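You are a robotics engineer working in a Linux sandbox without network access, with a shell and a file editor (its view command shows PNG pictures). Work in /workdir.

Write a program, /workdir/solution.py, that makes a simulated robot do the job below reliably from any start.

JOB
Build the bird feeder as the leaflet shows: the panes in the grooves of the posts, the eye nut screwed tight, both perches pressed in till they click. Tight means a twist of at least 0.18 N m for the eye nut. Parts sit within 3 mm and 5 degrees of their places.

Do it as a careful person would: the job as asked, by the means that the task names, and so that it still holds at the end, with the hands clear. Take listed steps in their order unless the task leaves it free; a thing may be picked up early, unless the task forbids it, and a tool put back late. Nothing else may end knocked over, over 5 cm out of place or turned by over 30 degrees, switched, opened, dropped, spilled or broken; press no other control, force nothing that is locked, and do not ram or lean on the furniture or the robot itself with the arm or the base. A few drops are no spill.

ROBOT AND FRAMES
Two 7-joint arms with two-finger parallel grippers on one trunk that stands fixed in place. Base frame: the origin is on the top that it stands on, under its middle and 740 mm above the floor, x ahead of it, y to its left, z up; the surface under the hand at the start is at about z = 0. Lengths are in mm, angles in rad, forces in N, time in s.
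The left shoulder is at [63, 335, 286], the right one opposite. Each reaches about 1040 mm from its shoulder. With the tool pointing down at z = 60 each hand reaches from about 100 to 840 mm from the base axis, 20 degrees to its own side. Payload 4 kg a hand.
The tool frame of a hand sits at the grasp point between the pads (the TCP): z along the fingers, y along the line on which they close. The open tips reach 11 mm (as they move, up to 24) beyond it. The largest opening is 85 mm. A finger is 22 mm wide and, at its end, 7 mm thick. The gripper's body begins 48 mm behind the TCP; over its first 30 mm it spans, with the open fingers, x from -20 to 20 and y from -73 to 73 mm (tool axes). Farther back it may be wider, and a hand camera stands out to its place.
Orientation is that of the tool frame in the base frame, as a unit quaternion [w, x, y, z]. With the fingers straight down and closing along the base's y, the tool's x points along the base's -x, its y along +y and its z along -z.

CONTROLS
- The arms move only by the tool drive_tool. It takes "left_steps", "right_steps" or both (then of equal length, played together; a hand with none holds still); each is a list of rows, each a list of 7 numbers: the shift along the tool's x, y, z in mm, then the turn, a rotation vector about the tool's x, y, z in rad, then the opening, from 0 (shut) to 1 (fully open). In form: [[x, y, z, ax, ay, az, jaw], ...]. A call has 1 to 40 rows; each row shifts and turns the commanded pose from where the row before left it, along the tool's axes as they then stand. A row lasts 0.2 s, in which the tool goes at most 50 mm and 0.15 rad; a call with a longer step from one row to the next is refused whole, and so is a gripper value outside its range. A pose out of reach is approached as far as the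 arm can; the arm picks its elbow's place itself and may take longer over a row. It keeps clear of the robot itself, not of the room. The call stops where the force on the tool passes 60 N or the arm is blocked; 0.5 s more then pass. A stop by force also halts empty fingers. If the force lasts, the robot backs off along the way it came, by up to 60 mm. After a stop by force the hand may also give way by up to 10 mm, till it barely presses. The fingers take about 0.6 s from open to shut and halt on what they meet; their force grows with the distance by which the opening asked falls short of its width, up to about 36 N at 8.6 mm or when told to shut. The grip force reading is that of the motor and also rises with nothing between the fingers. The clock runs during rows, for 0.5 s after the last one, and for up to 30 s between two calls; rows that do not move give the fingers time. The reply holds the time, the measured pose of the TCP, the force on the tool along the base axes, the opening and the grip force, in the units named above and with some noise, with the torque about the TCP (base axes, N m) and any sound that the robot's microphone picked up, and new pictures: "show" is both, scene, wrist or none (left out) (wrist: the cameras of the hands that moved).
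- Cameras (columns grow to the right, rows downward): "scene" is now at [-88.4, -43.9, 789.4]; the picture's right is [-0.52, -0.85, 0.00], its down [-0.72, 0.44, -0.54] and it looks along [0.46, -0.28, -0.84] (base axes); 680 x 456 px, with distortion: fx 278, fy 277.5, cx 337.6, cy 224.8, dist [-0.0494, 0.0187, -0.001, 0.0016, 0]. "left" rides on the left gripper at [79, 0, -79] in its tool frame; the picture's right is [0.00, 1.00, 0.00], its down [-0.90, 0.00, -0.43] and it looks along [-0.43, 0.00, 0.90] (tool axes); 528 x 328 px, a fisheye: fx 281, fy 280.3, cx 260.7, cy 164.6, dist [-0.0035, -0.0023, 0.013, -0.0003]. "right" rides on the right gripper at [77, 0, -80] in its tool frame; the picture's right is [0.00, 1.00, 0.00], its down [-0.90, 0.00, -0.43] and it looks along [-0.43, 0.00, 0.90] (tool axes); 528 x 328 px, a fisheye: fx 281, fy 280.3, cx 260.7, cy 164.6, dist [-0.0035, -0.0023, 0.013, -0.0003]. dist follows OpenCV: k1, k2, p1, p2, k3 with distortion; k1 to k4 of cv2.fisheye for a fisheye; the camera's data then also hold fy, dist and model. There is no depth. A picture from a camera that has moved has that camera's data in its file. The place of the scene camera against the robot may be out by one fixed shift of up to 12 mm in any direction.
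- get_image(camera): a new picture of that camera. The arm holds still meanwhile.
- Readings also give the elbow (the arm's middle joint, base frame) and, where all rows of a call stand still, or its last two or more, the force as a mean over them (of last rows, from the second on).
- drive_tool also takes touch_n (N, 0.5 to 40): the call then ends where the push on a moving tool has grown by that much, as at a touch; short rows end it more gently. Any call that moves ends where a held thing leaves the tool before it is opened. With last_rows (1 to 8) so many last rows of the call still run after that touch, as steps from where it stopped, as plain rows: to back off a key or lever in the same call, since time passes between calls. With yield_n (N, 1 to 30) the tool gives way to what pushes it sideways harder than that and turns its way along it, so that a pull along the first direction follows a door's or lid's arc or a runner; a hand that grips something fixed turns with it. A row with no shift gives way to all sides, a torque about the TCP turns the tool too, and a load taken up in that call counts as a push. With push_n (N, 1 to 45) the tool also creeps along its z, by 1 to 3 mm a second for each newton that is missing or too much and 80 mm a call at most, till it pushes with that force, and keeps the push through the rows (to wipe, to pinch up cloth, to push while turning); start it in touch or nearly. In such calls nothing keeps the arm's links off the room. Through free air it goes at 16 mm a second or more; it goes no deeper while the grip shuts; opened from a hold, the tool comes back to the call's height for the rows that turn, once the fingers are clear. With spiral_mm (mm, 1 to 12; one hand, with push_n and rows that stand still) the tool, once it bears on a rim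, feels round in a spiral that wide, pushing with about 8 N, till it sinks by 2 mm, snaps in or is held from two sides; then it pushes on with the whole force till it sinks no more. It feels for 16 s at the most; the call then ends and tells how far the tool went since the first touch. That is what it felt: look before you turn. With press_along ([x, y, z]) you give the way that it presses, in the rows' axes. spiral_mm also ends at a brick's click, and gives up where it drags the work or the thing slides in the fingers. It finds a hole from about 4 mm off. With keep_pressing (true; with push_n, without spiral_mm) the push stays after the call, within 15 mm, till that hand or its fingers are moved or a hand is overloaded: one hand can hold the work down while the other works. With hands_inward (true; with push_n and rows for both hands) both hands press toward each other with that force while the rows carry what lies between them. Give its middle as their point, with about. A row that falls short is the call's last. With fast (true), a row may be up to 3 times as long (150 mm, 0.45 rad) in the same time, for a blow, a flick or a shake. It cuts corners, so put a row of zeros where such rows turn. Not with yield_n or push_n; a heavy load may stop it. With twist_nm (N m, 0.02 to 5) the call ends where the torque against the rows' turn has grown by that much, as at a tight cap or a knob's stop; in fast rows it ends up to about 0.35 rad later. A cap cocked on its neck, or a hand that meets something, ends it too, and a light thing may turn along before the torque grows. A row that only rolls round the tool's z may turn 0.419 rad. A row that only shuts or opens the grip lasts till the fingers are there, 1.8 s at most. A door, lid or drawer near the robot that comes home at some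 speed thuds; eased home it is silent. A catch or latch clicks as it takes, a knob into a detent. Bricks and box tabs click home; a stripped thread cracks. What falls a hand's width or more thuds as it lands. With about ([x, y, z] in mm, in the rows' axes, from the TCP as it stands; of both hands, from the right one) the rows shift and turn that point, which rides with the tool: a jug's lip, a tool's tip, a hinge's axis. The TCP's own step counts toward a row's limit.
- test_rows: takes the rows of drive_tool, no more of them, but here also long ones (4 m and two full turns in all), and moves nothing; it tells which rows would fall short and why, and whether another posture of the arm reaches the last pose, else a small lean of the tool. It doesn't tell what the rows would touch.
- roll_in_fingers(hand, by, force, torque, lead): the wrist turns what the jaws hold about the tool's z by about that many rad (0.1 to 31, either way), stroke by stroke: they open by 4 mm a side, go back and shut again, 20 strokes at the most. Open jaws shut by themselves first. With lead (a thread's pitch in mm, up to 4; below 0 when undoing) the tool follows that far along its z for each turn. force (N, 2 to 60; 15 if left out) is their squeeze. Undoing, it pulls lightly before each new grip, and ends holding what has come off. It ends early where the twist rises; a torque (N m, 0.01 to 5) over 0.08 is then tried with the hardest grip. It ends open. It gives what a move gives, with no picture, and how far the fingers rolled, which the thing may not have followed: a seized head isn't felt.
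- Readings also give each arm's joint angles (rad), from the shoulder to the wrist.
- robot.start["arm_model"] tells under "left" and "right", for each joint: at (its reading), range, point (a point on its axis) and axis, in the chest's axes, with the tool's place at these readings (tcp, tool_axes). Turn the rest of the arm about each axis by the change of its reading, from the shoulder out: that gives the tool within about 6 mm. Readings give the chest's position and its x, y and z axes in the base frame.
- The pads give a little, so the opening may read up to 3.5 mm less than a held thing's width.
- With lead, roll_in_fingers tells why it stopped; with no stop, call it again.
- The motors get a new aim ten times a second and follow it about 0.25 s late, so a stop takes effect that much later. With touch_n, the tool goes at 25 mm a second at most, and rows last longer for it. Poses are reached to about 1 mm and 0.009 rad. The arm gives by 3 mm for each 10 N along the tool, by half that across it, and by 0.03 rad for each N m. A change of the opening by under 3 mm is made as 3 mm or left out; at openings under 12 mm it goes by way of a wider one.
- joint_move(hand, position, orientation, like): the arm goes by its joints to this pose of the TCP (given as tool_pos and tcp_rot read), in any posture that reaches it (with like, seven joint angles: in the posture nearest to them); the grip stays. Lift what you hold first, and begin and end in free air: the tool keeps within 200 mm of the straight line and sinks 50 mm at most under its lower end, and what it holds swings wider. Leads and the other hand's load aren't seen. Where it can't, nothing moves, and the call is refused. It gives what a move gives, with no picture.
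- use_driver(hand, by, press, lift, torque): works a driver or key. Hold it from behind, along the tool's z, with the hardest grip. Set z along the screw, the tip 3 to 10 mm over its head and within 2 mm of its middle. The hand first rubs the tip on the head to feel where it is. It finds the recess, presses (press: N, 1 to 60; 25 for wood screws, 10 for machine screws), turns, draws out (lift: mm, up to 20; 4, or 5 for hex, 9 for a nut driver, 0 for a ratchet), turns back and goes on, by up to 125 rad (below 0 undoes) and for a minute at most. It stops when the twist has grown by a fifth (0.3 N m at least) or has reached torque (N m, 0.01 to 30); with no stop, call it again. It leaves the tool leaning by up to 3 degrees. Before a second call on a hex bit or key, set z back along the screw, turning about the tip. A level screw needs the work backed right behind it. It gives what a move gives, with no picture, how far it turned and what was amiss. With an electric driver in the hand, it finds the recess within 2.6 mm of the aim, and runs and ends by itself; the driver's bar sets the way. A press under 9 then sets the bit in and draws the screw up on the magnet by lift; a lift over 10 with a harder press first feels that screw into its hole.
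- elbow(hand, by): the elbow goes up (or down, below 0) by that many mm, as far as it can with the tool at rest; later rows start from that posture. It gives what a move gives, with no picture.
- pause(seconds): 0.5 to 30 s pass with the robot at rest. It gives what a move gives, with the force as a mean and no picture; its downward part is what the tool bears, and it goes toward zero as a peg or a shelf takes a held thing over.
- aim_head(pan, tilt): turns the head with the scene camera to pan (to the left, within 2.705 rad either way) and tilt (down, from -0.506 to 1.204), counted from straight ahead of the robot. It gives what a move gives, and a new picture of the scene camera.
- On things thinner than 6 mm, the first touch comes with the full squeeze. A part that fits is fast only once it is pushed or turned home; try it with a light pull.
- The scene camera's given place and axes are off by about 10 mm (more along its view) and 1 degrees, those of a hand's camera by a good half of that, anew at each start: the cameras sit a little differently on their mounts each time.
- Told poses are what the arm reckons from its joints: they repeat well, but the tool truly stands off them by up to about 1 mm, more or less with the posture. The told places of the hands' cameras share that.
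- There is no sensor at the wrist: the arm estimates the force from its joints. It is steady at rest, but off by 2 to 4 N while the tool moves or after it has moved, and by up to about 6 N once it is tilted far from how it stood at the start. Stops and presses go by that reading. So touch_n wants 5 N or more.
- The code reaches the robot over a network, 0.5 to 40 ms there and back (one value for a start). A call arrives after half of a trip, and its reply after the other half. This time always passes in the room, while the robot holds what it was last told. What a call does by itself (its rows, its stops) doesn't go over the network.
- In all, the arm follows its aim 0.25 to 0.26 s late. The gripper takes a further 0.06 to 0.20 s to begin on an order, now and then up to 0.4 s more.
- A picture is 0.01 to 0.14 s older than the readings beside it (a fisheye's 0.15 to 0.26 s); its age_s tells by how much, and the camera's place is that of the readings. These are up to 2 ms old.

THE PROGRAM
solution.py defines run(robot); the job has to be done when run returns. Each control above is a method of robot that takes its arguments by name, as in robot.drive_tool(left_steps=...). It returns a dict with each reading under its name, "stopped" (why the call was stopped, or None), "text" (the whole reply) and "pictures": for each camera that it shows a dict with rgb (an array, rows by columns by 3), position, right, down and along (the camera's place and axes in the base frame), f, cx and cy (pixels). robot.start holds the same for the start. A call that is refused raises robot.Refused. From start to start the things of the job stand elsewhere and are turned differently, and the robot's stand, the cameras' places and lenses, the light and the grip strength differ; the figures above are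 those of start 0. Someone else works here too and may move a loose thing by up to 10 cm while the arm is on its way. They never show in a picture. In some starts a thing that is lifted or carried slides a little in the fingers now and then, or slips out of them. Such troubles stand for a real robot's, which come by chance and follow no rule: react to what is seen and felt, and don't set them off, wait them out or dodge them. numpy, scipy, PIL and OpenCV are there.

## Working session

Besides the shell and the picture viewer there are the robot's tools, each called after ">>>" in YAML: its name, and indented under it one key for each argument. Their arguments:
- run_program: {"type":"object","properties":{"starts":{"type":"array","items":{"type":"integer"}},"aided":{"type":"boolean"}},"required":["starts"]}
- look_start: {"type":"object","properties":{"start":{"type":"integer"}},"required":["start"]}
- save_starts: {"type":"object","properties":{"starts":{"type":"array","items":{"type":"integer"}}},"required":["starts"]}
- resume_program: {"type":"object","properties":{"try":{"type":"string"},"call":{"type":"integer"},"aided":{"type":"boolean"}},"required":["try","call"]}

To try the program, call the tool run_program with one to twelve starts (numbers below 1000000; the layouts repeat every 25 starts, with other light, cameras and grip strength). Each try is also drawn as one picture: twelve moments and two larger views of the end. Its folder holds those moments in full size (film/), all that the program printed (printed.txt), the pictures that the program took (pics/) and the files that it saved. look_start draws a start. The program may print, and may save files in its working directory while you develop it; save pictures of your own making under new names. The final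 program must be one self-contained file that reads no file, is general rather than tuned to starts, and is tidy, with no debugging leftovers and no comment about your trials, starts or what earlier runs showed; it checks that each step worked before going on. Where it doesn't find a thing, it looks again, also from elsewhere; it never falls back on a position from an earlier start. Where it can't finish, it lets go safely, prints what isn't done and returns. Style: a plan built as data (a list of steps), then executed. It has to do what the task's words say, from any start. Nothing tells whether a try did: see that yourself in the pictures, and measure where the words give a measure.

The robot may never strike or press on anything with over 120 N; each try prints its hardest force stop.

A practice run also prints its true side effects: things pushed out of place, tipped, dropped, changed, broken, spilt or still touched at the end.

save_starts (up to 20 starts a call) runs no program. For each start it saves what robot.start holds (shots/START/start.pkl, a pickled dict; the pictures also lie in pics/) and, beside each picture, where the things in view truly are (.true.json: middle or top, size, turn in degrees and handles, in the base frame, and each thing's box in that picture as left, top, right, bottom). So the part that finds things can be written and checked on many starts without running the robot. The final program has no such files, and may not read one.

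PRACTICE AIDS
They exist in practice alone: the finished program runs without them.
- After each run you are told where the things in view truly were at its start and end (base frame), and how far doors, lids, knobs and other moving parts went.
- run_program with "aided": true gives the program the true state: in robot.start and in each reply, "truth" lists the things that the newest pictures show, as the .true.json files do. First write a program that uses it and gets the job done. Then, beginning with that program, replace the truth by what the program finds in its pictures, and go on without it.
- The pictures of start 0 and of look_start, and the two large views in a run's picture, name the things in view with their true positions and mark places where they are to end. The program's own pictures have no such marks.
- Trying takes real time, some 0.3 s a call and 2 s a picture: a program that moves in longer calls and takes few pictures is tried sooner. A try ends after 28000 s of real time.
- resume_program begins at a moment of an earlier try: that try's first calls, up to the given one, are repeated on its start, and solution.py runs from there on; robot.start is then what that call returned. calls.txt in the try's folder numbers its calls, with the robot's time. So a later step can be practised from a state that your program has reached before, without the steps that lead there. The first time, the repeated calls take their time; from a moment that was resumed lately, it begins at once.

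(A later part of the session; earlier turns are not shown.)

```bash
cd /workdir; cat src/10_geometry.py src/20_parts.py src/25_kinds.py
```

```text
"""Builds the bird feeder of the leaflet with the right arm, guided by its hand camera.

Lengths are in mm. A pose is a 4 x 4 matrix; angles given to helpers are in degrees.
"""
import itertools
from dataclasses import dataclass

import cv2
import numpy as np
from scipy.optimize import least_squares
from scipy.spatial import ConvexHull, cKDTree
from scipy.spatial.transform import Rotation


# ---------------------------------------------------------------- poses

def shift(x=0.0, y=0.0, z=0.0):
    pose = np.eye(4)
    pose[:3, 3] = x, y, z
    return pose


def turn(axis, degrees):
    pose = np.eye(4)
    pose[:3, :3] = Rotation.from_euler(axis, degrees, degrees=True).as_matrix()
    return pose


def twist(step):
    """The pose of a shift (mm) and a rotation vector (rad)."""
    pose = shift(*step[:3])
    pose[:3, :3] = cv2.Rodrigues(np.array(step[3:6], float))[0]
    return pose


def untwist(pose):
    return np.r_[pose[:3, 3], Rotation.from_matrix(pose[:3, :3]).as_rotvec()]


def inv(pose):
    out = np.eye(4)
    out[:3, :3] = pose[:3, :3].T
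    out[:3, 3] = -pose[:3, 3] @ pose[:3, :3]
    return out


def apply(pose, points):
    return np.asarray(points, float) @ pose[:3, :3].T + pose[:3, 3]


def unit(vectors):
    return vectors / (np.linalg.norm(vectors, axis=-1, keepdims=True) + 1e-12)


def wrap(degrees, period=360.0):
    return (degrees + period / 2) % period - period / 2


def heading(vector):
    return np.degrees(np.arctan2(vector[1], vector[0]))


def angle_between(a, b):
    return np.degrees(np.arccos(np.clip(unit(a) @ unit(b), -1, 1)))


def blend(a, b, share):
    """The pose part of the way from a to b: straight in place, even in turn."""
    pose = a @ twist(np.r_[0, 0, 0, share * untwist(inv(a) @ b)[3:]])
    pose[:3, 3] = a[:3, 3] + share * (b[:3, 3] - a[:3, 3])
    return pose


def raised(pose, by):
    return shift(z=by) @ pose


def some(rows, count):
    """So many of the rows, spread evenly."""
    return rows[np.unique(np.linspace(0, len(rows) - 1, count).astype(int))]


DOWN = turn("y", 180)
UP = np.array([0.0, 0.0, 1.0])
SIDES = (-1, 1)


# ---------------------------------------------------------------- shapes

def block(x, y, z):
    return np.array(list(itertools.product(x, y, z)), float)


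def square(half, z):
    return np.array([(half, half, z), (-half, half, z), (-half, -half, z), (half, -half, z)], float)


def circle(radius, z, count=16):
    a = np.arange(count) * 2 * np.pi / count
    return np.c_[radius * np.cos(a), radius * np.sin(a), np.full(count, float(z))]


class Shape:
    """Convex solids, which hide and collide, and marks: points on lines that show in a picture.

    A mark with a radius lies on the middle line of a round bar and stands for one side of its outline.
    The skin is points on the solids, the core is points inside them.
    """

    def __init__(self, colours=(), spacing=3.0):
        self.colours, self.spacing = colours, spacing
        self.solids, self.balls = [], []
        self.skin, self.core = np.zeros((0, 3)), np.zeros((0, 3))
        self.low, self.high = np.zeros(3), np.zeros(3)
        self.marks = np.zeros((0, 9))

    def solid(self, *corners, skin=7.0):
        corners = np.vstack(corners)
        hull = ConvexHull(corners)
        _, first = np.unique(hull.equations.round(4), axis=0, return_index=True)
        self.solids.append(hull.equations[first])
        middle = (corners.min(0) + corners.max(0)) / 2
        self.balls.append((middle, np.linalg.norm(corners - middle, axis=1).max()))
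        points = []
        for a, b, c in corners[hull.simplices]:
            n = int(max(map(np.linalg.norm, (a - b, b - c, c - a))) / skin) + 1
            i, j = np.triu_indices(n + 1)
            points.append(a + np.outer(i, b - a) / n + np.outer(j - i, c - a) / n)
        points = np.vstack([corners] + points)
        _, first = np.unique(np.round(points / (0.8 * skin)), axis=0, return_index=True)
        self.skin = np.vstack([self.skin, corners, points[first]])
        self.core = np.vstack([self.core, middle + 0.7 * (points[first] - middle)])
        self.low, self.high = self.skin.min(0), self.skin.max(0)
        return self

    def _mark(self, points, tangents, radii, taper=0.0):
        for side in SIDES if np.any(radii) else (0,):
            label = self.marks[-1, 8] + 1 if len(self.marks) else 0
            ones = np.ones((len(points), 1))
            rows = np.c_[points, ones * tangents, side * radii * ones[:, 0], ones * (taper, label)]
            self.marks = np.vstack([self.marks, rows])
        return self

    def line(self, a, b, radius=0.0, taper=0.0):
        a, b = np.array(a, float), np.array(b, float)
        length = np.linalg.norm(b - a)
        n = int(np.clip(length / self.spacing + 0.3, 1, 12 + length / (3 * self.spacing)))
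        margin = min(0.5, 1.2 / length)
        shares = margin + (1 - 2 * margin) * (np.arange(n) + 0.5) / n
        return self._mark(a + np.outer(shares, b - a), unit(b - a), radius - taper * length * shares, taper)

    def loop(self, corners):
        for a, b in zip(corners, np.roll(corners, -1, axis=0)):
            self.line(a, b)
        return self

    def ring(self, radius, pose, thickness=0.0, count=24):
        points = circle(radius, 0, count)
        return self._mark(apply(pose, points), unit(np.cross(UP, points)) @ pose[:3, :3].T, thickness)

    def prism(self, low, high):
        """A solid between two outlines, with all its edges marked."""
        self.solid(low, high).loop(low).loop(high)
        for a, b in zip(low, high):
            self.line(a, b)
        return self

    def box(self, x, y, z):
        corners = block(x, y, z)
        return self.prism(corners[[0, 2, 6, 4]], corners[[1, 3, 7, 5]])

    def add(self, other, pose):
        """Takes in the solids and marks of a shape that stands at a pose in this one's frame."""
        self.solids += [planes @ inv(pose) for planes in other.solids]
        self.balls += [(apply(pose, middle), radius) for middle, radius in other.balls]
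        points, tangents, rest = np.split(other.marks, [3, 6], axis=1)
        labels = (0, 0, self.marks[:, 8].max(initial=-1) + 1)
        self.marks = np.vstack([self.marks, np.c_[apply(pose, points), tangents @ pose[:3, :3].T, rest + labels]])
        return self

    def distance(self, points, within=40.0):
        """How far the nearest of the points is from the solids; it never tells too much."""
        best = within
        for planes, (middle, radius) in zip(self.solids, self.balls):
            near = points[np.sum((points - middle) ** 2, axis=1) < (radius + max(best, 0)) ** 2]
            if len(near):
                best = min(best, (near @ planes[:, :3].T + planes[:, 3]).max(1).min())
        return best

    def gap(self, other, pose, within=40.0):
        """The room between this shape and another one that stands at a pose in its frame."""
        for a, b, where in ((self, other, pose), (other, self, inv(pose))):
            points = apply(where, b.skin)
            points = points[np.all((points > a.low - abs(within)) & (points < a.high + abs(within)), axis=1)]
            if not len(points):
                break
            within = a.distance(points, within)
        return within

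    def cast(self, eye, ways, grow=0.0):
        """How far rays from the eye go till they meet the solids, grown by so much, and the face that they meet."""
        depth, face = np.full(len(ways), np.inf), np.zeros(len(ways), int)
        for number, (planes, (middle, radius)) in enumerate(zip(self.solids, self.balls)):
            along = ways @ (middle - eye)
            near = np.flatnonzero(np.sum((middle - eye) ** 2) - along ** 2 < (radius + 2 * abs(grow)) ** 2)
            if len(near):
                rate = ways[near] @ planes[:, :3].T
                rate[np.abs(rate) < 1e-9] = 1e-9
                cut = (grow - planes[:, :3] @ eye - planes[:, 3]) / rate
                entries = np.where(rate < 0, cut, 0)
                enter = entries.max(1).clip(0)
                hit = enter < np.where(rate > 0, cut, depth[near, None]).min(1).clip(None, depth[near])
                depth[near[hit]], face[near[hit]] = enter[hit], 100 * number + entries[hit].argmax(1)
        return depth, face

    def hides(self, eye, points, grow):
        return self.cast(eye, unit(points - eye), grow)[0] < np.linalg.norm(points - eye, axis=1)


# ---------------------------------------------------------------- the kit

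DECK, RAIL_TOP, WALL_TOP, ROD_TOP, ROD_RADIUS = 18.0, 33.0, 30.0, 201.0, 3.0
SOCKET_AT, SOCKET_HALF = 46.0, 6.0
NOTCH_AT, NOTCH_HALF, NOTCH_FLOOR, RAIL_AT = 108.0, 5.3, 22.0, 70.0
POST_LENGTH, POST_HALF, TENON, TENON_HALF = 131.0, 8.95, 16.0, 5.7
GROOVE_HALF, GROOVE_DEPTH, SILL = 2.0, 4.0, 12.0
PANE_HALF, PANE_HEIGHT, PANE_THICK, BEVEL = 40.5, 100.0, 3.0, 2.0
CONE_RADIUS, CONE_RIM, CONE_SKIRT, CONE_HEIGHT, NECK_RADIUS, BORE = 29.9, 3.0, 22.0, 40.0, 8.8, 4.2
ROOF_HALF, ROOF_RIM, ROOF_EAVE, RIM_OUT, RIM_IN = 82.0, 6.0, 12.0, 61.8, 57.5
KNOB_FOOT, KNOB_HALF, ROOF_HEIGHT = 46.0, 17.0, 68.0
NUT_RADIUS, NUT_BASE, NUT_NECK, EYE_AT, EYE_RADIUS, EYE_WIRE = 9.8, 8.2, 14.0, 25.1, 10.8, 2.6
PERCH_HALF, PERCH_RADIUS = 82.0, 5.0
BOARD_X, BOARD_Y, BOARD_TOP = 149.7, 134.6, 8.0
RACK_AT, RACK_HALF, RACK_LONG, RACK_TOP, RACK_PITCH = 105.0, 16.0, 119.8, 25.8, 65.0
SLOTS_NEAR, SLOTS_FAR, SLOTS_APART, SLOT_HALF, BAR_HALF, BAR_OUT, BAR_TOP = -100.0, 0.0, 62.0, 2.2, 35.0, 10.1, 23.8

# A colour is red and blue against green, as logarithms counted from those of the table, and their scatter.
TABLE_WOOD, RED_WOOD, PALE_WOOD = (0.0, 0.0, 0.04), (0.155, 0.09, 0.075), (-0.14, 0.11, 0.05)
CREAM, GREEN, BRASS, GLASS = (-0.27, 0.33, 0.04), (-0.71, 0.16, 0.12), (-0.09, -0.26, 0.12), (-0.36, 0.35, 0.1)


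def floor_shape():
    """The rod stands on the origin; the rails run along x."""
    shape = Shape([RED_WOOD], 4.0)
    inner, outer = NOTCH_AT - NOTCH_HALF, NOTCH_AT + NOTCH_HALF
    shape.solid(block((-75, 75), (-65, 65), (0, DECK)), skin=12)
    shape.solid(circle(ROD_RADIUS, DECK, 8), circle(ROD_RADIUS, ROD_TOP, 8), skin=4)
    shape.line((0, 0, ROD_TOP - 20), (0, 0, ROD_TOP - 2), ROD_RADIUS)
    for side in SIDES:
        y = (side * (RAIL_AT - 5), side * (RAIL_AT + 5))
        shape.solid(block((-122, 122), y, (0, NOTCH_FLOOR)))
        shape.solid(block((side * 75, side * 83), (-65, 65), (0, WALL_TOP)))
        for x in ((-122, -outer), (-inner, inner), (outer, 122)):
            shape.solid(block(x, y, (NOTCH_FLOOR - 1, RAIL_TOP)))
            shape.loop(block(x, y, (RAIL_TOP,))[[0, 1, 3, 2]])
        for x in (75, 83):
            shape.line((side * x, -62, WALL_TOP), (side * x, 62, WALL_TOP))
        for other in SIDES:
            shape.loop(square(SOCKET_HALF, DECK) + (side * SOCKET_AT, other * SOCKET_AT, 0))
    return shape


def post_shape():
    """The foot of the tenon is the origin; the grooves face +x and +y."""
    shape = Shape([RED_WOOD], 3.0)
    h, g, deep, sill = POST_HALF, GROOVE_HALF, POST_HALF - GROOVE_DEPTH, TENON + SILL
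    shape.solid(square(h, TENON), square(h, POST_LENGTH)).solid(square(4, 0), square(TENON_HALF, 3), square(TENON_HALF, TENON + 1))
    outline = [(-h, -h), (h, -h), (h, -g), (deep, -g), (deep, g), (h, g),
               (h, h), (g, h), (g, deep), (-g, deep), (-g, h), (-h, h)]
    shape.loop(np.array([(x, y, POST_LENGTH) for x, y in outline])).loop(square(h, TENON)).loop(square(TENON_HALF, 3))
    for x, y in outline:
        if h in (abs(x), abs(y)):
            shape.line((x, y, TENON if abs(x) == abs(y) else sill), (x, y, POST_LENGTH))
    return shape.line((h, -g, sill), (h, g, sill)).line((-g, h, sill), (g, h, sill))


def pane_shape():
    """The middle of the bevelled lower edge is the origin; y is across the glass."""
    shape = Shape([GLASS], 4.0)
    w, t = PANE_HALF, PANE_THICK / 2
    foot = block((BEVEL - w, w - BEVEL), (-0.5, 0.5), (0,))
    shape.solid(foot, block((-w, w), (-t, t), (BEVEL, PANE_HEIGHT))).loop(foot[[0, 1, 3, 2]])
    shape.loop(block((-w, w), (-t, t), (PANE_HEIGHT,))[[0, 1, 3, 2]])
    for x, y in itertools.product(SIDES, SIDES):
        shape.line((x * w, y * t, BEVEL), (x * w, y * t, PANE_HEIGHT))
    return shape


def cone_shape():
    shape = Shape([GREEN], 2.5)
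    shape.solid(circle(CONE_RADIUS, 0), circle(CONE_RADIUS, CONE_RIM), circle(NECK_RADIUS, CONE_SKIRT))
    shape.solid(circle(NECK_RADIUS, CONE_SKIRT - 1), circle(NECK_RADIUS, CONE_HEIGHT))
    shape.ring(CONE_RADIUS, shift(), count=48).ring(CONE_RADIUS, shift(z=CONE_RIM), count=48)
    shape.ring(NECK_RADIUS, shift(z=CONE_SKIRT)).ring(NECK_RADIUS - 0.5, shift(z=CONE_HEIGHT))
    shape.line((0, 0, CONE_RIM), (0, 0, CONE_SKIRT), CONE_RADIUS, (CONE_RADIUS - NECK_RADIUS) / (CONE_SKIRT - CONE_RIM))
    return shape.line((0, 0, CONE_SKIRT), (0, 0, CONE_HEIGHT), NECK_RADIUS).ring(BORE, shift(z=CONE_HEIGHT), count=16)


def roof_shape():
    """A rim under the eaves goes round the posts."""
    shape = Shape([GREEN], 5.0)
    under, eave, foot = square(ROOF_HALF, ROOF_RIM), square(ROOF_HALF, ROOF_EAVE), square(KNOB_HALF, KNOB_FOOT)
    shape.solid(under, eave, foot).solid(square(RIM_OUT, 0), square(RIM_OUT, ROOF_RIM + 1), skin=12)
    shape.loop(under).loop(eave).loop(square(RIM_OUT, 0)).loop(square(RIM_IN, 0))
    shape.prism(foot, square(KNOB_HALF, ROOF_HEIGHT - 2)).ring(3.4, shift(z=ROOF_HEIGHT), count=12)
    for a, b in zip(eave, foot):
        shape.line(a, b)
    return shape


def nut_shape():
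    """The eye stands in the plane of x and z."""
    shape = Shape([BRASS], 2.0)
    shape.solid(circle(NUT_RADIUS, 0), circle(NUT_RADIUS, NUT_BASE), circle(6, NUT_NECK))
    eye = shift(z=EYE_AT) @ turn("x", 90)
    middles = apply(eye, circle(EYE_RADIUS, 0, 8))
    for a, b in zip(middles, np.roll(middles, 1, axis=0)):
        bead = block((-1, 1), (-2.2, 2.2), (-1, 1))
        shape.solid(a + bead, b + bead)
    shape.ring(EYE_RADIUS, eye, EYE_WIRE, 32).ring(NUT_RADIUS, shift()).ring(NUT_RADIUS, shift(z=NUT_BASE))
    return shape.line((0, 0, 0), (0, 0, NUT_BASE), NUT_RADIUS)


def board_shape(*colours):
    corners = block((-BOARD_X, BOARD_X), (-BOARD_Y, BOARD_Y), (0, BOARD_TOP))
    return Shape(colours, 5.0).solid(corners, skin=18).loop(corners[[1, 3, 7, 5]])


def stand_on(shape, x, y, top):
    """Adds a block to a board, with the edges of its top marked."""
    corners = block(x, y, (BOARD_TOP - 1, top))
    return shape.solid(corners).loop(corners[[1, 3, 7, 5]])


def rack_holes():
    return [(RACK_AT, RACK_PITCH * k) for k in (-1.5, -0.5, 0.5, 1.5)]


def pane_slots():
    return list(itertools.product((SLOTS_NEAR, SLOTS_FAR), (-SLOTS_APART, SLOTS_APART)))


def rack_shape():
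    """The board with the rack of posts and the slots for the panes."""
    shape = stand_on(board_shape(CREAM, PALE_WOOD), (RACK_AT - RACK_HALF, RACK_AT + RACK_HALF), (-RACK_LONG, RACK_LONG), RACK_TOP)
    for x, y in rack_holes():
        shape.loop(square(SOCKET_HALF, RACK_TOP) + (x, y, 0))
    for (x, y), side in itertools.product(pane_slots(), SIDES):
        stand_on(shape, (x + side * SLOT_HALF, x + side * BAR_OUT), (y - BAR_HALF, y + BAR_HALF), BAR_TOP)
    return shape


def perch_shape():
    """It lies along x, about the origin."""
    shape = Shape([PALE_WOOD], 3.0)
    ends = [shift(x=side * PERCH_HALF) @ turn("y", 90) for side in SIDES]
    shape.solid(*(apply(end, circle(PERCH_RADIUS, 0, 12)) for end in ends), skin=5)
    for end in ends:
        shape.ring(PERCH_RADIUS, end, count=14)
    return shape.line((-PERCH_HALF, 0, 0), (PERCH_HALF, 0, 0), PERCH_RADIUS)


def fingertip(gap):
    """How far the tips reach beyond the grasp point at this opening."""
    return np.sqrt(57.2 ** 2 - (gap / 2 - 4.9) ** 2) - 32.4


def hand_shape(gap):
    """The gripper with its camera and the wrist, in the tool frame."""
    shape = Shape()
    half, tip = gap / 2, fingertip(gap)
    knuckle = (62 + 0.3 * gap - 0.0027 * gap ** 2, -64 - 0.27 * gap)
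    for s in SIDES:
        shape.solid(block((-11, 11), (s * half, s * (half + 7)), (tip - 38, tip)), skin=4)
        shape.solid(block((-8, 8), (s * (half + 6), s * (half + 13.5)), (tip - 42, tip - 7)), skin=4)
        heel = [(half + 1, tip - 39), (half + 27, tip - 42), (half + 32, tip - 47)]
        shape.solid([(x, s * y, z) for x in (-14, 14) for y, z in
                     heel + [knuckle, (knuckle[0] - 4, knuckle[1] - 7), (34, -93), (8, -76)]])
        shape.solid([(x, s * y, z) for x in (-20, 20) for y, z in
                     [(half + 1, tip - 41), (half + 15, tip - 43), (20, -80), (7, -76)]])
    shape.solid(block((-20, 20), (-25, 25), (-48,)), block((-20, 20), (-42, 42), (-80, -102)))
    shape.solid(circle(39, -100, 12), circle(47, -190, 12), circle(47, -340, 12), skin=11)
    shape.solid([(x, y, z) for y in (-16, 16) for x, z in ((68, -94), (90, -83), (99, -104), (77, -115))])
    shape.solid([(x, y, z) for y in (-7, 7) for x, z in ((36, -118), (36, -126), (72, -103), (74, -110))])
    shape.solid(block((35, 74), (-47, 47), (-140, -167)), skin=10)
    return shape.solid(block((-62, -36), (-20, 20), (-83, -118)), skin=10)


FLOOR, POST, PANE = floor_shape(), post_shape(), pane_shape()
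CONE, ROOF, NUT, PERCH = cone_shape(), roof_shape(), nut_shape(), perch_shape()
RACK, BOARD = rack_shape(), board_shape(CREAM)
LEAFLET = Shape([CREAM]).solid(block((120, 185), (-540, 20), (0, 275)), block((358,), (-540, 20), (0,)), skin=25)
HANDS = {}


def hand(gap):
    gap = int(np.clip(round(gap / 2) * 2, 0, 86))
    if gap not in HANDS:
        HANDS[gap] = hand_shape(gap)
    return HANDS[gap]


# ---------------------------------------------------------------- how each part is held and where it belongs

def spins(count, axis="z"):
    return [turn(axis, 360 * k / count) for k in range(count)]


def upended(height):
    return shift(z=height) @ turn("y", 180)


@dataclass(eq=False)
class Grip:
    pose: np.ndarray        # of the tool, on the part
    width: float            # between the pads
    opening: float          # of the fingers on their way in and out
    feel: bool = False      # the fingertips go down till they touch what the part lies on


def hold(place, yaw=0.0, lean=0.0, reach=0.0):
    """The tool's pose on a part. It leans towards its camera, and the place lies so far beyond the TCP."""
    return shift(*place) @ turn("z", yaw) @ turn("y", -lean) @ DOWN @ shift(z=-reach)


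def reach_for(width, depth, slant):
    """The reach at which slanting fingers end so far under a place."""
    slant = np.radians(slant)
    return fingertip(width) - (depth - 11 * abs(np.sin(slant))) / np.cos(slant)


def lying_grips(heights, yaws, leans, width, opening, depth, feel=False):
    """Grips for a part that lies on its side."""
    return [Grip(hold((0, 0, z), yaw, lean, reach_for(width, depth, 90 - abs(lean))), width, opening, feel)
            for lean in leans for z in heights for yaw in yaws]


@dataclass(eq=False)
class Kind:
    name: str
    shape: Shape
    turns: list             # turns that leave it as it was
    tells: tuple = (1, 1, 1)  # the axes about which a turn of it shows
    twins: list = ()        # turns that leave it nearly as it was
    lies: list = ()         # ways in which it can come to rest
    grips: list = ()        # the best first; a thing with none is not lifted
    spare_grips: list = ()  # these only serve to stand it up again
    seats: list = ()        # poses in the floor's frame
    entry: float = 0.0      # how far above its seat it begins to engage
    slides: float = 0.0     # from how far above its seat it slides home by itself
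    slender: bool = False   # the hand's own camera does not show well enough how it is held


QUARTERS, UPRIGHT, PRONE = (180, 270, 0, 90), np.eye(4), turn("x", 90)
ROOF_AT, NUT_AT = 127.0, 195.0

FLOORS = Kind("floor", FLOOR, spins(2))
RACKS = Kind("board with the rack", RACK, spins(1), twins=spins(2)[1:])
BOARDS = Kind("plain board", BOARD, spins(2))
CONES = Kind(
    "seed cone", CONE, spins(24), tells=(1, 1, 0), lies=[UPRIGHT, turn("x", 118), turn("x", 118)],
    grips=[Grip(hold((0, 0, 39.5), lean=45, reach=12), 2 * NECK_RADIUS, 34)]
    + lying_grips([33], [0], (-70, -85, -100, 70, 85, 100), 2 * NECK_RADIUS, 30, 6),
    seats=[shift(z=DECK)], entry=ROD_TOP - DECK, slides=120)
POSTS = Kind(
    "post", POST, spins(1), twins=spins(4)[1:] + [upended(POST_LENGTH) @ spin for spin in spins(4)], lies=[PRONE],
    grips=[Grip(hold((0, 0, 123), yaw), 2 * POST_HALF, 34) for yaw in QUARTERS]
    + lying_grips((116, 96, 76), QUARTERS, (45, 60, -45, -60, 75, -75, 90), 2 * POST_HALF, 28, 6.5),
    seats=[spin @ shift(-SOCKET_AT, -SOCKET_AT, DECK - TENON) for spin in spins(4)], entry=TENON, slender=True)
PANES = Kind(
    "pane", PANE, spins(2), twins=[upended(PANE_HEIGHT)], lies=[PRONE],
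    grips=[Grip(hold((x, 0, 110)), PANE_THICK, 16) for x in (-22, 22)]
    + lying_grips((86, 66), [90], (60, -60, 75, -75, 45, -45, 90, -90), 2 * PANE_HALF, 85, 0.5, feel=True),
    seats=[spin @ shift(0, -SOCKET_AT, DECK + SILL) for spin in spins(4)], entry=POST_LENGTH - TENON - SILL,
    slides=65, slender=True)
ROOFS = Kind(
    "roof", ROOF, spins(4), lies=[UPRIGHT],
    grips=[Grip(hold((0, 0, 72)), 2 * KNOB_HALF, 52)],
    seats=[shift(z=ROOF_AT)], entry=ROD_TOP - ROOF_AT)
NUTS = Kind(
    "eye nut", NUT, spins(2), lies=[UPRIGHT, turn("x", 105), turn("y", 82)],
    grips=[Grip(hold((0, 0, 40)), 2 * EYE_WIRE, 38)],
    spare_grips=lying_grips([EYE_AT], [0], (50, -50, 65, -65), 2 * EYE_WIRE, 20, 9)
    + lying_grips([EYE_AT], [90], (60, -60, 75, -75), 2 * (EYE_RADIUS + EYE_WIRE), 38, 2, feel=True),
    seats=[shift(z=NUT_AT)], entry=ROD_TOP - NUT_AT)
PERCHES = Kind(
    "perch", PERCH, [a @ b for a in spins(2) for b in spins(24, "x")], tells=(0, 1, 1), lies=[UPRIGHT],
    grips=[Grip(hold((x, 0, 0), lean=lean, reach=reach_for(2 * PERCH_RADIUS, depth, lean)), 2 * PERCH_RADIUS, 20)
           for depth in (8, 3.5) for lean in (0, 20, -20, 40, -40) for x in (0, 20, -20, 40, -40)],
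    seats=[spin @ shift(NOTCH_AT, 0, NOTCH_FLOOR + PERCH_RADIUS) @ turn("z", 90) for spin in spins(2)], entry=11.0)
```

```bash
cd /workdir; cat src/30_vision.py src/35_search.py
```

```text
# ---------------------------------------------------------------- pictures

def tones_of(rgb):
    return np.log((rgb[..., ::2] + 4.0) / (rgb[..., 1:2] + 4.0))


def likeness(tones, colours):
    """How likely these tones are on a thing of these colours."""
    return sum(np.exp(-0.5 * np.sum((tones - (red, blue)) ** 2, axis=-1) / scatter ** 2) / scatter ** 2
               for red, blue, scatter in colours)


def table_tone(pictures):
    """The tone of the wooden table in some pictures, which tells the camera's colour cast."""
    tones = np.vstack([tones_of(cv2.GaussianBlur(picture["rgb"], (0, 0), 1.5)[::3, ::3]).reshape(-1, 2)
                       for picture in pictures])
    tone = np.array([0.33, -0.52])
    for scatter in np.linspace(0.07, 0.03, 12):
        tone = np.average(tones, 0, likeness(tones, [(*tone, scatter)]) + 1e-12)
    return tone


class View:
    """A picture of a hand's fisheye camera. The mount holds the error of the camera's told place."""

    def __init__(self, picture, tool, gap, mount, cast):
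        self.rgb = np.asarray(picture["rgb"], np.float32)
        self.smooth = cv2.GaussianBlur(self.rgb, (0, 0), 0.6)
        self.tones = tones_of(cv2.GaussianBlur(self.rgb, (0, 0), 0.9)) - cast
        self.told = shift(*picture["position"])
        axes = np.array([picture[key] for key in ("right", "down", "along")]).T
        self.told[:3, :3] = Rotation.from_matrix(axes).as_matrix()
        self.focal = np.array([picture["f"], picture["fy"]])
        self.centre = np.array([picture["cx"], picture["cy"]])
        self.lens = np.array(picture["dist"])
        self.size = np.array(self.rgb.shape[1::-1])
        self.tool, self.gap, self.mount = tool, gap, mount

    @property
    def camera(self):
        return self.told @ twist(self.mount)

    def _spread(self, angle):
        k, a = self.lens, angle ** 2
        return 1 + a * (k[0] + a * (k[1] + a * (k[2] + a * k[3])))

    def project(self, points, camera=None):
        local = apply(inv(self.camera if camera is None else camera), points)
        off = np.hypot(local[..., 0], local[..., 1]) + 1e-9
        angle = np.arctan2(off, local[..., 2])
        return local[..., :2] * (angle * self._spread(angle) / off)[..., None] * self.focal + self.centre

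    def rays(self, pixels):
        flat = (np.asarray(pixels, float) - self.centre) / self.focal
        seen = np.linalg.norm(flat, axis=-1) + 1e-9
        angle = seen
        for _ in range(6):
            angle = seen / self._spread(angle)
        local = np.concatenate([flat * (np.sin(angle) / seen)[..., None], np.cos(angle)[..., None]], axis=-1)
        return local @ self.camera[:3, :3].T

    def inside(self, pixels, margin=4):
        return np.all((pixels > margin) & (pixels < self.size - 1 - margin), axis=-1)

    def hidden(self, points, others):
        eye = self.camera[:3, 3]
        out = np.zeros(len(points), bool)
        for shape, pose, grow in [(fingers(self.gap), self.tool, 1.0)] + [(*other, 0.5) for other in others]:
            back = inv(pose)
            out |= shape.hides(apply(back, eye), apply(back, points), grow)
        return out

    def compare(self, pixels, shape, others):
        """For some pixels: how far off the known things are, which of their faces shows, and how much
        rather (0 to 1) the colour is that of the shape than theirs."""
        rays, eye = self.rays(pixels), self.camera[:3, 3]
        columns, rows = pixels.round().astype(int).T
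        tones = self.tones[rows, columns]
        depth, face, theirs = np.full(len(rays), 1e4), np.full(len(rays), -1), likeness(tones, [TABLE_WOOD])
        for number, (other, pose) in enumerate([(fingers(self.gap), self.tool), *others]):
            far, faces = other.cast(apply(inv(pose), eye), rays @ pose[:3, :3])
            front = far < depth
            depth[front], face[front] = far[front], faces[front] + 10000 * number
            theirs[front] = likeness(tones[front], other.colours)
        its = likeness(tones, shape.colours)
        return depth, face, its / (its + theirs + 3.0)

    def colouring(self, shape, pose, others):
        """How well the colours bear a shape out, at each point of its core that this picture shows."""
        points = apply(pose, some(shape.core, 150))
        pixels = self.project(points)
        points, pixels = points[self.inside(pixels)], pixels[self.inside(pixels)]
        depth, _, colour = self.compare(pixels, shape, others)
        return colour[np.linalg.norm(points - self.camera[:3, 3], axis=1) < depth]

    def outline(self, shape, pose, others=()):
        """The marks of a shape that this picture shows: their places on it, pixels, normals and labels."""
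        eye = apply(inv(pose), self.camera[:3, 3])
        points, tangents, radii, tapers, labels = np.split(shape.marks, [3, 6, 7, 8], axis=1)
        ahead = np.sum((eye - points) * tangents, axis=1, keepdims=True)
        sight = eye - points - ahead * tangents
        lean = (np.abs(radii) - tapers * ahead) / (np.linalg.norm(sight, axis=1, keepdims=True) + 1e-9)
        outward = np.sign(radii) * unit(np.cross(tangents, sight)) * np.sqrt((1 - lean ** 2).clip(0)) + unit(sight) * lean
        points, tangents = points + np.abs(radii) * outward, unit(tangents - tapers * outward)
        pixels = self.project(apply(pose, points))
        run = self.project(apply(pose, points + 0.1 * tangents)) - pixels
        scale = 0.1 * self.focal[0] / np.linalg.norm(points - eye, axis=1)
        keep = self.inside(pixels) & (np.linalg.norm(run, axis=1) > 0.12 * scale) & (np.abs(lean[:, 0]) < 1)
        keep[keep] = ~shape.hides(eye, points[keep], -0.12)
        keep[keep] = ~self.hidden(apply(pose, points[keep]), others)
        return points[keep], pixels[keep], unit(run[keep])[:, ::-1] * (1, -1), labels[keep, 0]

    def slopes(self, pixels, normals, reach):
        """How fast the colour changes along the normals, at half-pixel steps: the steps, slopes and their peaks."""
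        steps = np.arange(-reach - 1.0, reach + 1.01, 0.5)
        line = pixels[:, None] + steps[:, None] * normals[:, None]
        sideways = normals[:, None, ::-1] * (1, -1)
        colours = sum(cv2.remap(self.smooth, (line + side * sideways).astype(np.float32), None, cv2.INTER_CUBIC,
                                borderMode=cv2.BORDER_REPLICATE) for side in (-1, 0, 1)) / 3
        slope = np.linalg.norm(colours[:, 2:] - colours[:, :-2], axis=2)
        return steps[2:-2], slope, (slope[:, 1:-1] >= slope[:, :-2]) & (slope[:, 1:-1] > slope[:, 2:])

    def edges(self, pixels, normals, reach):
        """How far along its normal the likeliest edge lies from each pixel, and how clear it is (0 to 1)."""
        steps, slope, peaks = self.slopes(pixels, normals, reach)
        merit = np.sqrt(slope[:, 1:-1]) * peaks * np.exp(-0.5 * (steps / (0.7 * reach)) ** 2)
        rows, best = np.arange(len(pixels)), merit.argmax(1)
        a, b, c = (slope[rows, best + k] for k in range(3))
        offset = steps[best] + 0.25 * ((c - a) / np.maximum(2 * b - a - c, 1e-6)).clip(-1, 1)
        return offset, clearness(b) * (merit.max(1) > 0)


def clearness(slope):
    return ((slope - 3.0) / 12.0).clip(0, 1)


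FINGERS = {}


def fingers(gap):
    """The part of the hand that its own camera sees."""
    whole = hand(gap)
    if whole not in FINGERS:
        FINGERS[whole] = Shape()
        FINGERS[whole].solids, FINGERS[whole].balls = whole.solids[:9], whole.balls[:9]
    return FINGERS[whole]


def crowding(pixels, normals, labels):
    """For each mark, the distance across to the nearest other line that runs beside it."""
    room = np.full(len(pixels), 9.0)
    i, j = cKDTree(pixels).query_pairs(12.0, output_type="ndarray").T
    beside = (labels[i] != labels[j]) & (np.abs(np.sum(normals[i] * normals[j], axis=1)) > 0.95)
    i, j = i[beside], j[beside]
    across = np.abs(np.sum((pixels[i] - pixels[j]) * normals[i], axis=1))
    apart = across > 0.15
    np.minimum.at(room, np.r_[i[apart], j[apart]], np.r_[across[apart], across[apart]])
    return room


def weights_of(pixels, normals, labels):
    """Marks count for less on a long line, and where another line runs close beside them."""
    apart = ((crowding(pixels, normals, labels) - 1.0) / 2.5).clip(0.3, 1)
    return apart * (1 + np.bincount(labels.astype(int))[labels.astype(int)] / 6.0) ** -0.5


def match(view, shape, pose, others, reach):
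    """Pairs the marks of a shape with edges in a picture: points, edge pixels, normals, weights and hits."""
    points, pixels, normals, labels = view.outline(shape, pose, others)
    if not len(points):
        return points, pixels, normals, np.zeros(0), np.zeros(0)
    offset, clear = view.edges(pixels, normals, reach)
    return (points, pixels + offset[:, None] * normals, normals, clear * weights_of(pixels, normals, labels),
            (np.abs(offset) < 1.0) * (clear > 0.15))


SCATTER = np.random.default_rng(0).standard_normal((1500, 6)) * np.linspace(0, 1.3, 1500)[:, None] ** 0.3


def sweep(shape, pivot, rest, views, slack, others, reach=24):
    """The step about the pivot that lays the most marks on edges, found by trying many at once."""
    rates, profiles = [], []
    for view in views:
        points, pixels, normals, labels = view.outline(shape, pivot @ rest, others)
        if len(points):
            moved = [view.project(apply(pivot @ twist(step) @ rest, points)) for step in np.diag(slack / 50)]
            rates.append(50 * np.sum((np.array(moved) - pixels) * normals, axis=2))
            _, slope, peaks = view.slopes(pixels, normals, reach)
            profiles.append(np.sqrt(slope[:, 1:-1].clip(4, 60) - 4) / 6 * peaks * weights_of(pixels, normals, labels)[:, None])
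    if not rates:
        return np.zeros(6)
    rates, profiles = np.hstack(rates), np.vstack(profiles).astype(np.float32)
    rows = np.arange(len(profiles))
    best = np.zeros((1, 6))
    for spread, blur, keep in ((1.0, 3.0, 6), (0.3, 2.0, 3), (0.1, 1.4, 1)):
        soft = cv2.filter2D(profiles, -1, np.exp(-0.5 * (np.arange(-8, 9) / blur) ** 2)[None]).clip(None, profiles.max())
        soft -= soft.mean(1, keepdims=True)
        soft[:, [0, -1]] = 0
        trials = np.vstack([best, np.resize(best, SCATTER.shape) + spread * SCATTER])
        columns = (2 * (trials @ rates + reach)).round().clip(0, 4 * reach).astype(int)
        merit = soft[rows, columns].sum(1) - 0.15 * np.sum(trials ** 2, axis=1)
        best = trials[np.argsort(-merit)[:keep]]
    return best[0] * slack


def solve(residuals, start, slack, softness):
    """Robust least squares about zero; slack is how far each unknown may be expected from it."""
    x = start.copy()
    for _ in range(3):
        r = residuals(x)
        steps = np.diag(slack.clip(None, 1.0) * 1e-3)
        jacobian = np.array([(residuals(x + step)[0] - r[0]) / step.sum() for step in steps]).T
        weight = r[1] ** 2 / (1 + (r[0] / softness) ** 2) / 0.4 ** 2
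        normal = jacobian.T @ (jacobian * weight[:, None]) + np.diag(slack ** -2.0)
        x = x - np.linalg.solve(normal, jacobian.T @ (weight * r[0]) + x / slack ** 2)
    return x


def spread(slack):
    return np.r_[slack[:3], np.radians(slack[3:])] + 1e-4


def misses(pairs, pose, mount=None):
    """How far the marks of a shape at this pose lie from the edges that they were paired with, and their weights."""
    offs = [np.sum((view.project(apply(pose, points), None if mount is None else view.told @ twist(mount)) - edges)
                   * normals, axis=1) for view, points, edges, normals, _, _ in pairs]
    return np.concatenate(offs), np.concatenate([pair[4] for pair in pairs])


def share_found(pairs):
    found = np.concatenate([pair[5] for pair in pairs])
    return found.sum() / max(len(found), 12)


def fit(shape, pose, views, slack, others=(), pivot=None):
    """Refines a pose on the edges in some pictures; returns it and the share of its marks that were found.

    The slack (mm, then degrees) holds along the axes of the pivot, a pose that is the shape's own if left out.
    """
    pivot = pose if pivot is None else pivot
    rest, slack = inv(pivot) @ pose, spread(slack)
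    step = sweep(shape, pivot, rest, views, slack, others)
    for reach in (2.5, 1.5, 1.5):
        pairs = [(view, *match(view, shape, pivot @ twist(step) @ rest, others, reach)) for view in views]
        step = solve(lambda x: misses(pairs, pivot @ twist(x) @ rest), step, slack, 0.3 * reach)
    return pivot @ twist(step) @ rest, share_found(pairs)


def fit_mount(shape, pose, views, slack, others, seen):
    """As fit, but it also mends the mount that the views share, in place. Each view has seen the shape at some pose."""
    mount = views[0].mount
    seen = [fit(shape, where, [view], (2, 2, 3, 0.5, 0.5, 1), others)[0] for view, where in zip(views, seen)]
    step, slack = np.r_[np.zeros(6), mount], np.r_[spread(slack), 8, 8, 8, 0.012, 0.012, 0.012]
    for reach, softness in ((1.5, 8.0), (3.0, 1.0), (2.0, 0.6), (1.5, 0.45)):
        pairs = [(view, *match(view, shape, where, others, reach)) for view, where in zip(views, seen)]
        step = solve(lambda x: misses(pairs, pose @ twist(x), x[6:]), step, slack, softness)
        mount[:] = step[6:]
        seen = [pose @ twist(step)] * len(views)
    return seen[0], share_found(pairs)


def colour_share(shape, pose, views, others):
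    """About 1 where the colours show the shape, 0.5 where it is of a colour with what is behind it, 0 where not."""
    colours = np.concatenate([view.colouring(shape, pose, others) for view in views])
    return colours.sum() / max(len(colours), 5)


def support(shape, pose, views, others):
    """How much more of a shape's outline is seen than is missing."""
    total = 0.0
    for view in views:
        _, pixels, normals, labels = view.outline(shape, pose, others)
        if len(pixels):
            offset, clear = view.edges(pixels, normals, 1.5)
            total += np.sum((np.sqrt(clear) * np.exp(-offset ** 2) - 0.5) * weights_of(pixels, normals, labels))
    return total


# ---------------------------------------------------------------- searching for a thing

CHANCE = np.random.default_rng(1)
BEARINGS, UNSEEN = 8, 0.3
LEVELS = (0.0, BOARD_TOP, BOARD_TOP, DECK)
CLIMB = ((9, 5, 150), (7, 5, 100), (5, 3, 80), (4, 3, 60), (3, 3, 40), (2.5, 1, 36), (2, 1, 30), (1.2, 1, 30))


class Chart:
    """Half-size maps of what a picture holds beside the known things: a shape's colour, and edges by bearing."""

    def __init__(self, view, shape, others):
        self.view, self.shape = view, shape
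        grid = np.stack(np.meshgrid(*(np.arange(0, size - 1, 2.0) for size in view.size)), axis=-1)
        maps = view.compare(grid.reshape(-1, 2), shape, others)
        self.depth, face, self.colour = (np.float32(each).reshape(grid.shape[:2]) for each in maps)
        known = cv2.morphologyEx(face, cv2.MORPH_GRADIENT, np.ones((3, 3))) > 0
        dx, dy = (cv2.Sobel(view.smooth, -1, *order, scale=1 / 8) for order in ((1, 0), (0, 1)))
        slopes = [np.linalg.norm(dy * np.cos(a) - dx * np.sin(a), axis=2) for a in np.arange(BEARINGS) * np.pi / BEARINGS]
        edges = [clearness(slopes[k] - 1.5 * slopes[k - BEARINGS // 2]) for k in range(BEARINGS)]
        edges = [cv2.resize(edge, known.shape[::-1], interpolation=cv2.INTER_AREA) * ~known for edge in edges]
        self.edges = {width: np.array([np.maximum(cv2.GaussianBlur(cv2.dilate(edge, np.ones((width, width))), (0, 0), 0.4 * width),
                                                  UNSEEN * known) for edge in edges]) for width in (5, 3, 1)}

    def cells(self, points):
        """The pixels of some points, their rows and columns in the maps, and whether the picture shows them."""
        pixels = self.view.project(points)
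        columns, rows = np.moveaxis((pixels / 2).round().clip(0, self.view.size // 2 - 1).astype(int), -1, 0)
        far = np.linalg.norm(points - self.view.camera[:3, 3], axis=-1)
        return pixels, rows, columns, self.view.inside(pixels) & (far < self.depth[rows, columns] + 4)

    def colour_at(self, points):
        _, rows, columns, shown = self.cells(points)
        return np.where(shown, self.colour[rows, columns], UNSEEN)

    def colour_merit(self, turns, places):
        return self.colour_at(some(self.shape.core, 10) @ turns.transpose(0, 2, 1) + places[:, None]).mean(1)

    def edge_merit(self, turns, places, width):
        marks = some(self.shape.marks, 24 if width > 1 else 60)
        points, tangents = (marks[:, k:k + 3] @ turns.transpose(0, 2, 1) for k in (0, 3))
        points += places[:, None]
        points += marks[:, 6:7] * unit(np.cross(tangents, self.view.camera[:3, 3] - points))
        pixels, rows, columns, shown = self.cells(points)
        run = self.view.project(points + tangents) - pixels
        bearings = (np.arctan2(run[..., 1], run[..., 0]) * BEARINGS / np.pi).round().astype(int) % BEARINGS
        return np.where(shown, self.edges[width][bearings, rows, columns], 0.6 * UNSEEN).mean(1)


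def scattered(kind, seeds, count, tumbled):
    """Random poses that each cover one of the seeds: at rest on a level, or also slanting and higher up."""
    shape = kind.shape
    slant = CHANCE.normal(size=(count, 3)) * (1, 1, 0) * CHANCE.choice((0, 0.15, 0.5), (count, 1)) * tumbled
    turns = Rotation.from_euler("z", CHANCE.uniform(0, 2 * np.pi, (count, 1))) * Rotation.from_rotvec(slant)
    turns = turns.as_matrix() @ CHANCE.choice(kind.lies if tumbled else [np.eye(4)], count)[:, :3, :3]
    places = CHANCE.choice(seeds, count) - np.einsum("nij,nj->ni", turns, CHANCE.choice(shape.core, count))
    resting = -(turns[:, 2] @ shape.skin[ConvexHull(shape.skin).vertices].T).min(1)
    resting += CHANCE.choice(LEVELS, count) * bool(kind.grips)
    places[:, 2] = np.where(CHANCE.random(count) < 0.25 * tumbled, np.maximum(places[:, 2], resting), resting)
    return turns, places


def climb(charts, kind, turns, places, tumbled):
    """Shakes each pose about, less and less, and keeps what suits the pictures better."""
    middle, size = (kind.shape.low + kind.shape.high) / 2, np.linalg.norm(kind.shape.high - kind.shape.low)
    freedom = np.array([1, 1, bool(kind.grips), tumbled, tumbled, 1]) / np.repeat([1, 0.4 * size], 3)
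    for stride, width, keep in CLIMB:
        steps = CHANCE.normal(size=(len(turns), 30, 6)) * freedom * stride * np.linspace(0, 1.5, 30)[:, None]
        middles = (places + turns @ middle)[:, None] + steps[..., :3]
        turns = Rotation.from_rotvec(steps[..., 3:].reshape(-1, 3)).as_matrix() @ turns.repeat(30, axis=0)
        places = middles.reshape(-1, 3) - turns @ middle
        merits = sum(chart.edge_merit(turns, places, width) + 0.6 * chart.colour_merit(turns, places) for chart in charts)
        best = merits.reshape(-1, 30).argmax(1) + 30 * np.arange(len(steps))
        best = best[np.argsort(-merits[best])[:keep]]
        turns, places = turns[best], places[best]
    return [np.vstack([np.c_[axes, place], (0, 0, 0, 1)]) for axes, place in zip(turns, places)]


def guesses(kind, views, others, middle, radius, tumbled):
    """Rough poses near a place where the pictures may show a thing of this kind, the likeliest first."""
    charts = [Chart(view, kind.shape, others) for view in views]
    seeds = CHANCE.uniform(-1, 1, (250000, 3)) * (radius, radius, 0) + (*middle[:2], 0)
    seeds[:, 2] = CHANCE.exponential(35 if tumbled else 20, len(seeds))
    colours = np.prod([chart.colour_at(seeds) for chart in charts], axis=0) ** (1 / len(charts))
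    odds = (colours - UNSEEN - 0.03).clip(1e-4) ** 2
    turns, places = scattered(kind, CHANCE.choice(seeds, 3000, p=odds / odds.sum()), 180000 if tumbled else 45000, tumbled)
    merits = sum(chart.colour_merit(turns, places) for chart in charts)
    best = np.argsort(-merits)[:len(merits) // 3]
    turns, places, merits = turns[best], places[best], merits[best]
    merits = 0.6 * merits + sum(chart.edge_merit(turns, places, 5) for chart in charts)
    best = np.argsort(-merits)[:240]
    poses = []
    for pose in climb(charts, kind, turns[best], places[best], tumbled):
        if all(apart(kind, pose, other) > 5 for other in poses):
            poses.append(pose)
    return poses[:5]


def apart(kind, a, b):
    """How far two poses of a thing are from each other, at its farthest point."""
    points = some(kind.shape.skin, 30)
    return min(np.linalg.norm(apply(a @ spin, points) - apply(b, points), axis=1).max() for spin in kind.turns)


SURE = 0.55


def sureness(shape, pose, share, views, others):
    """How well both edges and colours bear a fitted pose out (0 to 1)."""
    return share * min(colour_share(shape, pose, views, others) / 0.36, 1.0)


def recognise(kind, poses, views, slack, others):
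    """Fits a thing near each of some poses, and then as its twins; returns the best pose and how sure it is.

    The slack is across and up (mm), then in tilt (degrees).
    """
    shape = kind.shape
    middle, size = (shape.low + shape.high) / 2, np.linalg.norm((shape.high - shape.low)[:2])

    def refined(pose, across, up, tilt):
        spin = np.clip(np.degrees(2 * across / size), 3, 20) if pose[2, 2] > 0.9 else 3
        pivot = shift(*apply(pose, middle))
        pose, share = fit(shape, pose, views, (across, across, up, tilt, tilt, spin), others, pivot)
        return pose, sureness(shape, pose, share, views, others)

    def clashes(pose):
        return any(other.distance(apply(inv(where) @ pose, shape.core), 0.0) < -2.5 for other, where in others
                   if other is not LEAFLET)

    found = [refined(pose, *slack) for pose in poses]
    best = max(found, key=lambda each: each[1] - (len(found) > 1 and clashes(each[0])), default=(None, 0.0))
    if kind.twins and best[1] > 0.6 * SURE:
        found = [best] + [refined(best[0] @ twin, 1.5, *slack[1:]) for twin in kind.twins if (best[0] @ twin)[2, 2] > -0.7]
        best = max(found, key=lambda each: (each[0][2, 2] > -0.7, support(shape, each[0], views, others)))
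    return best
```

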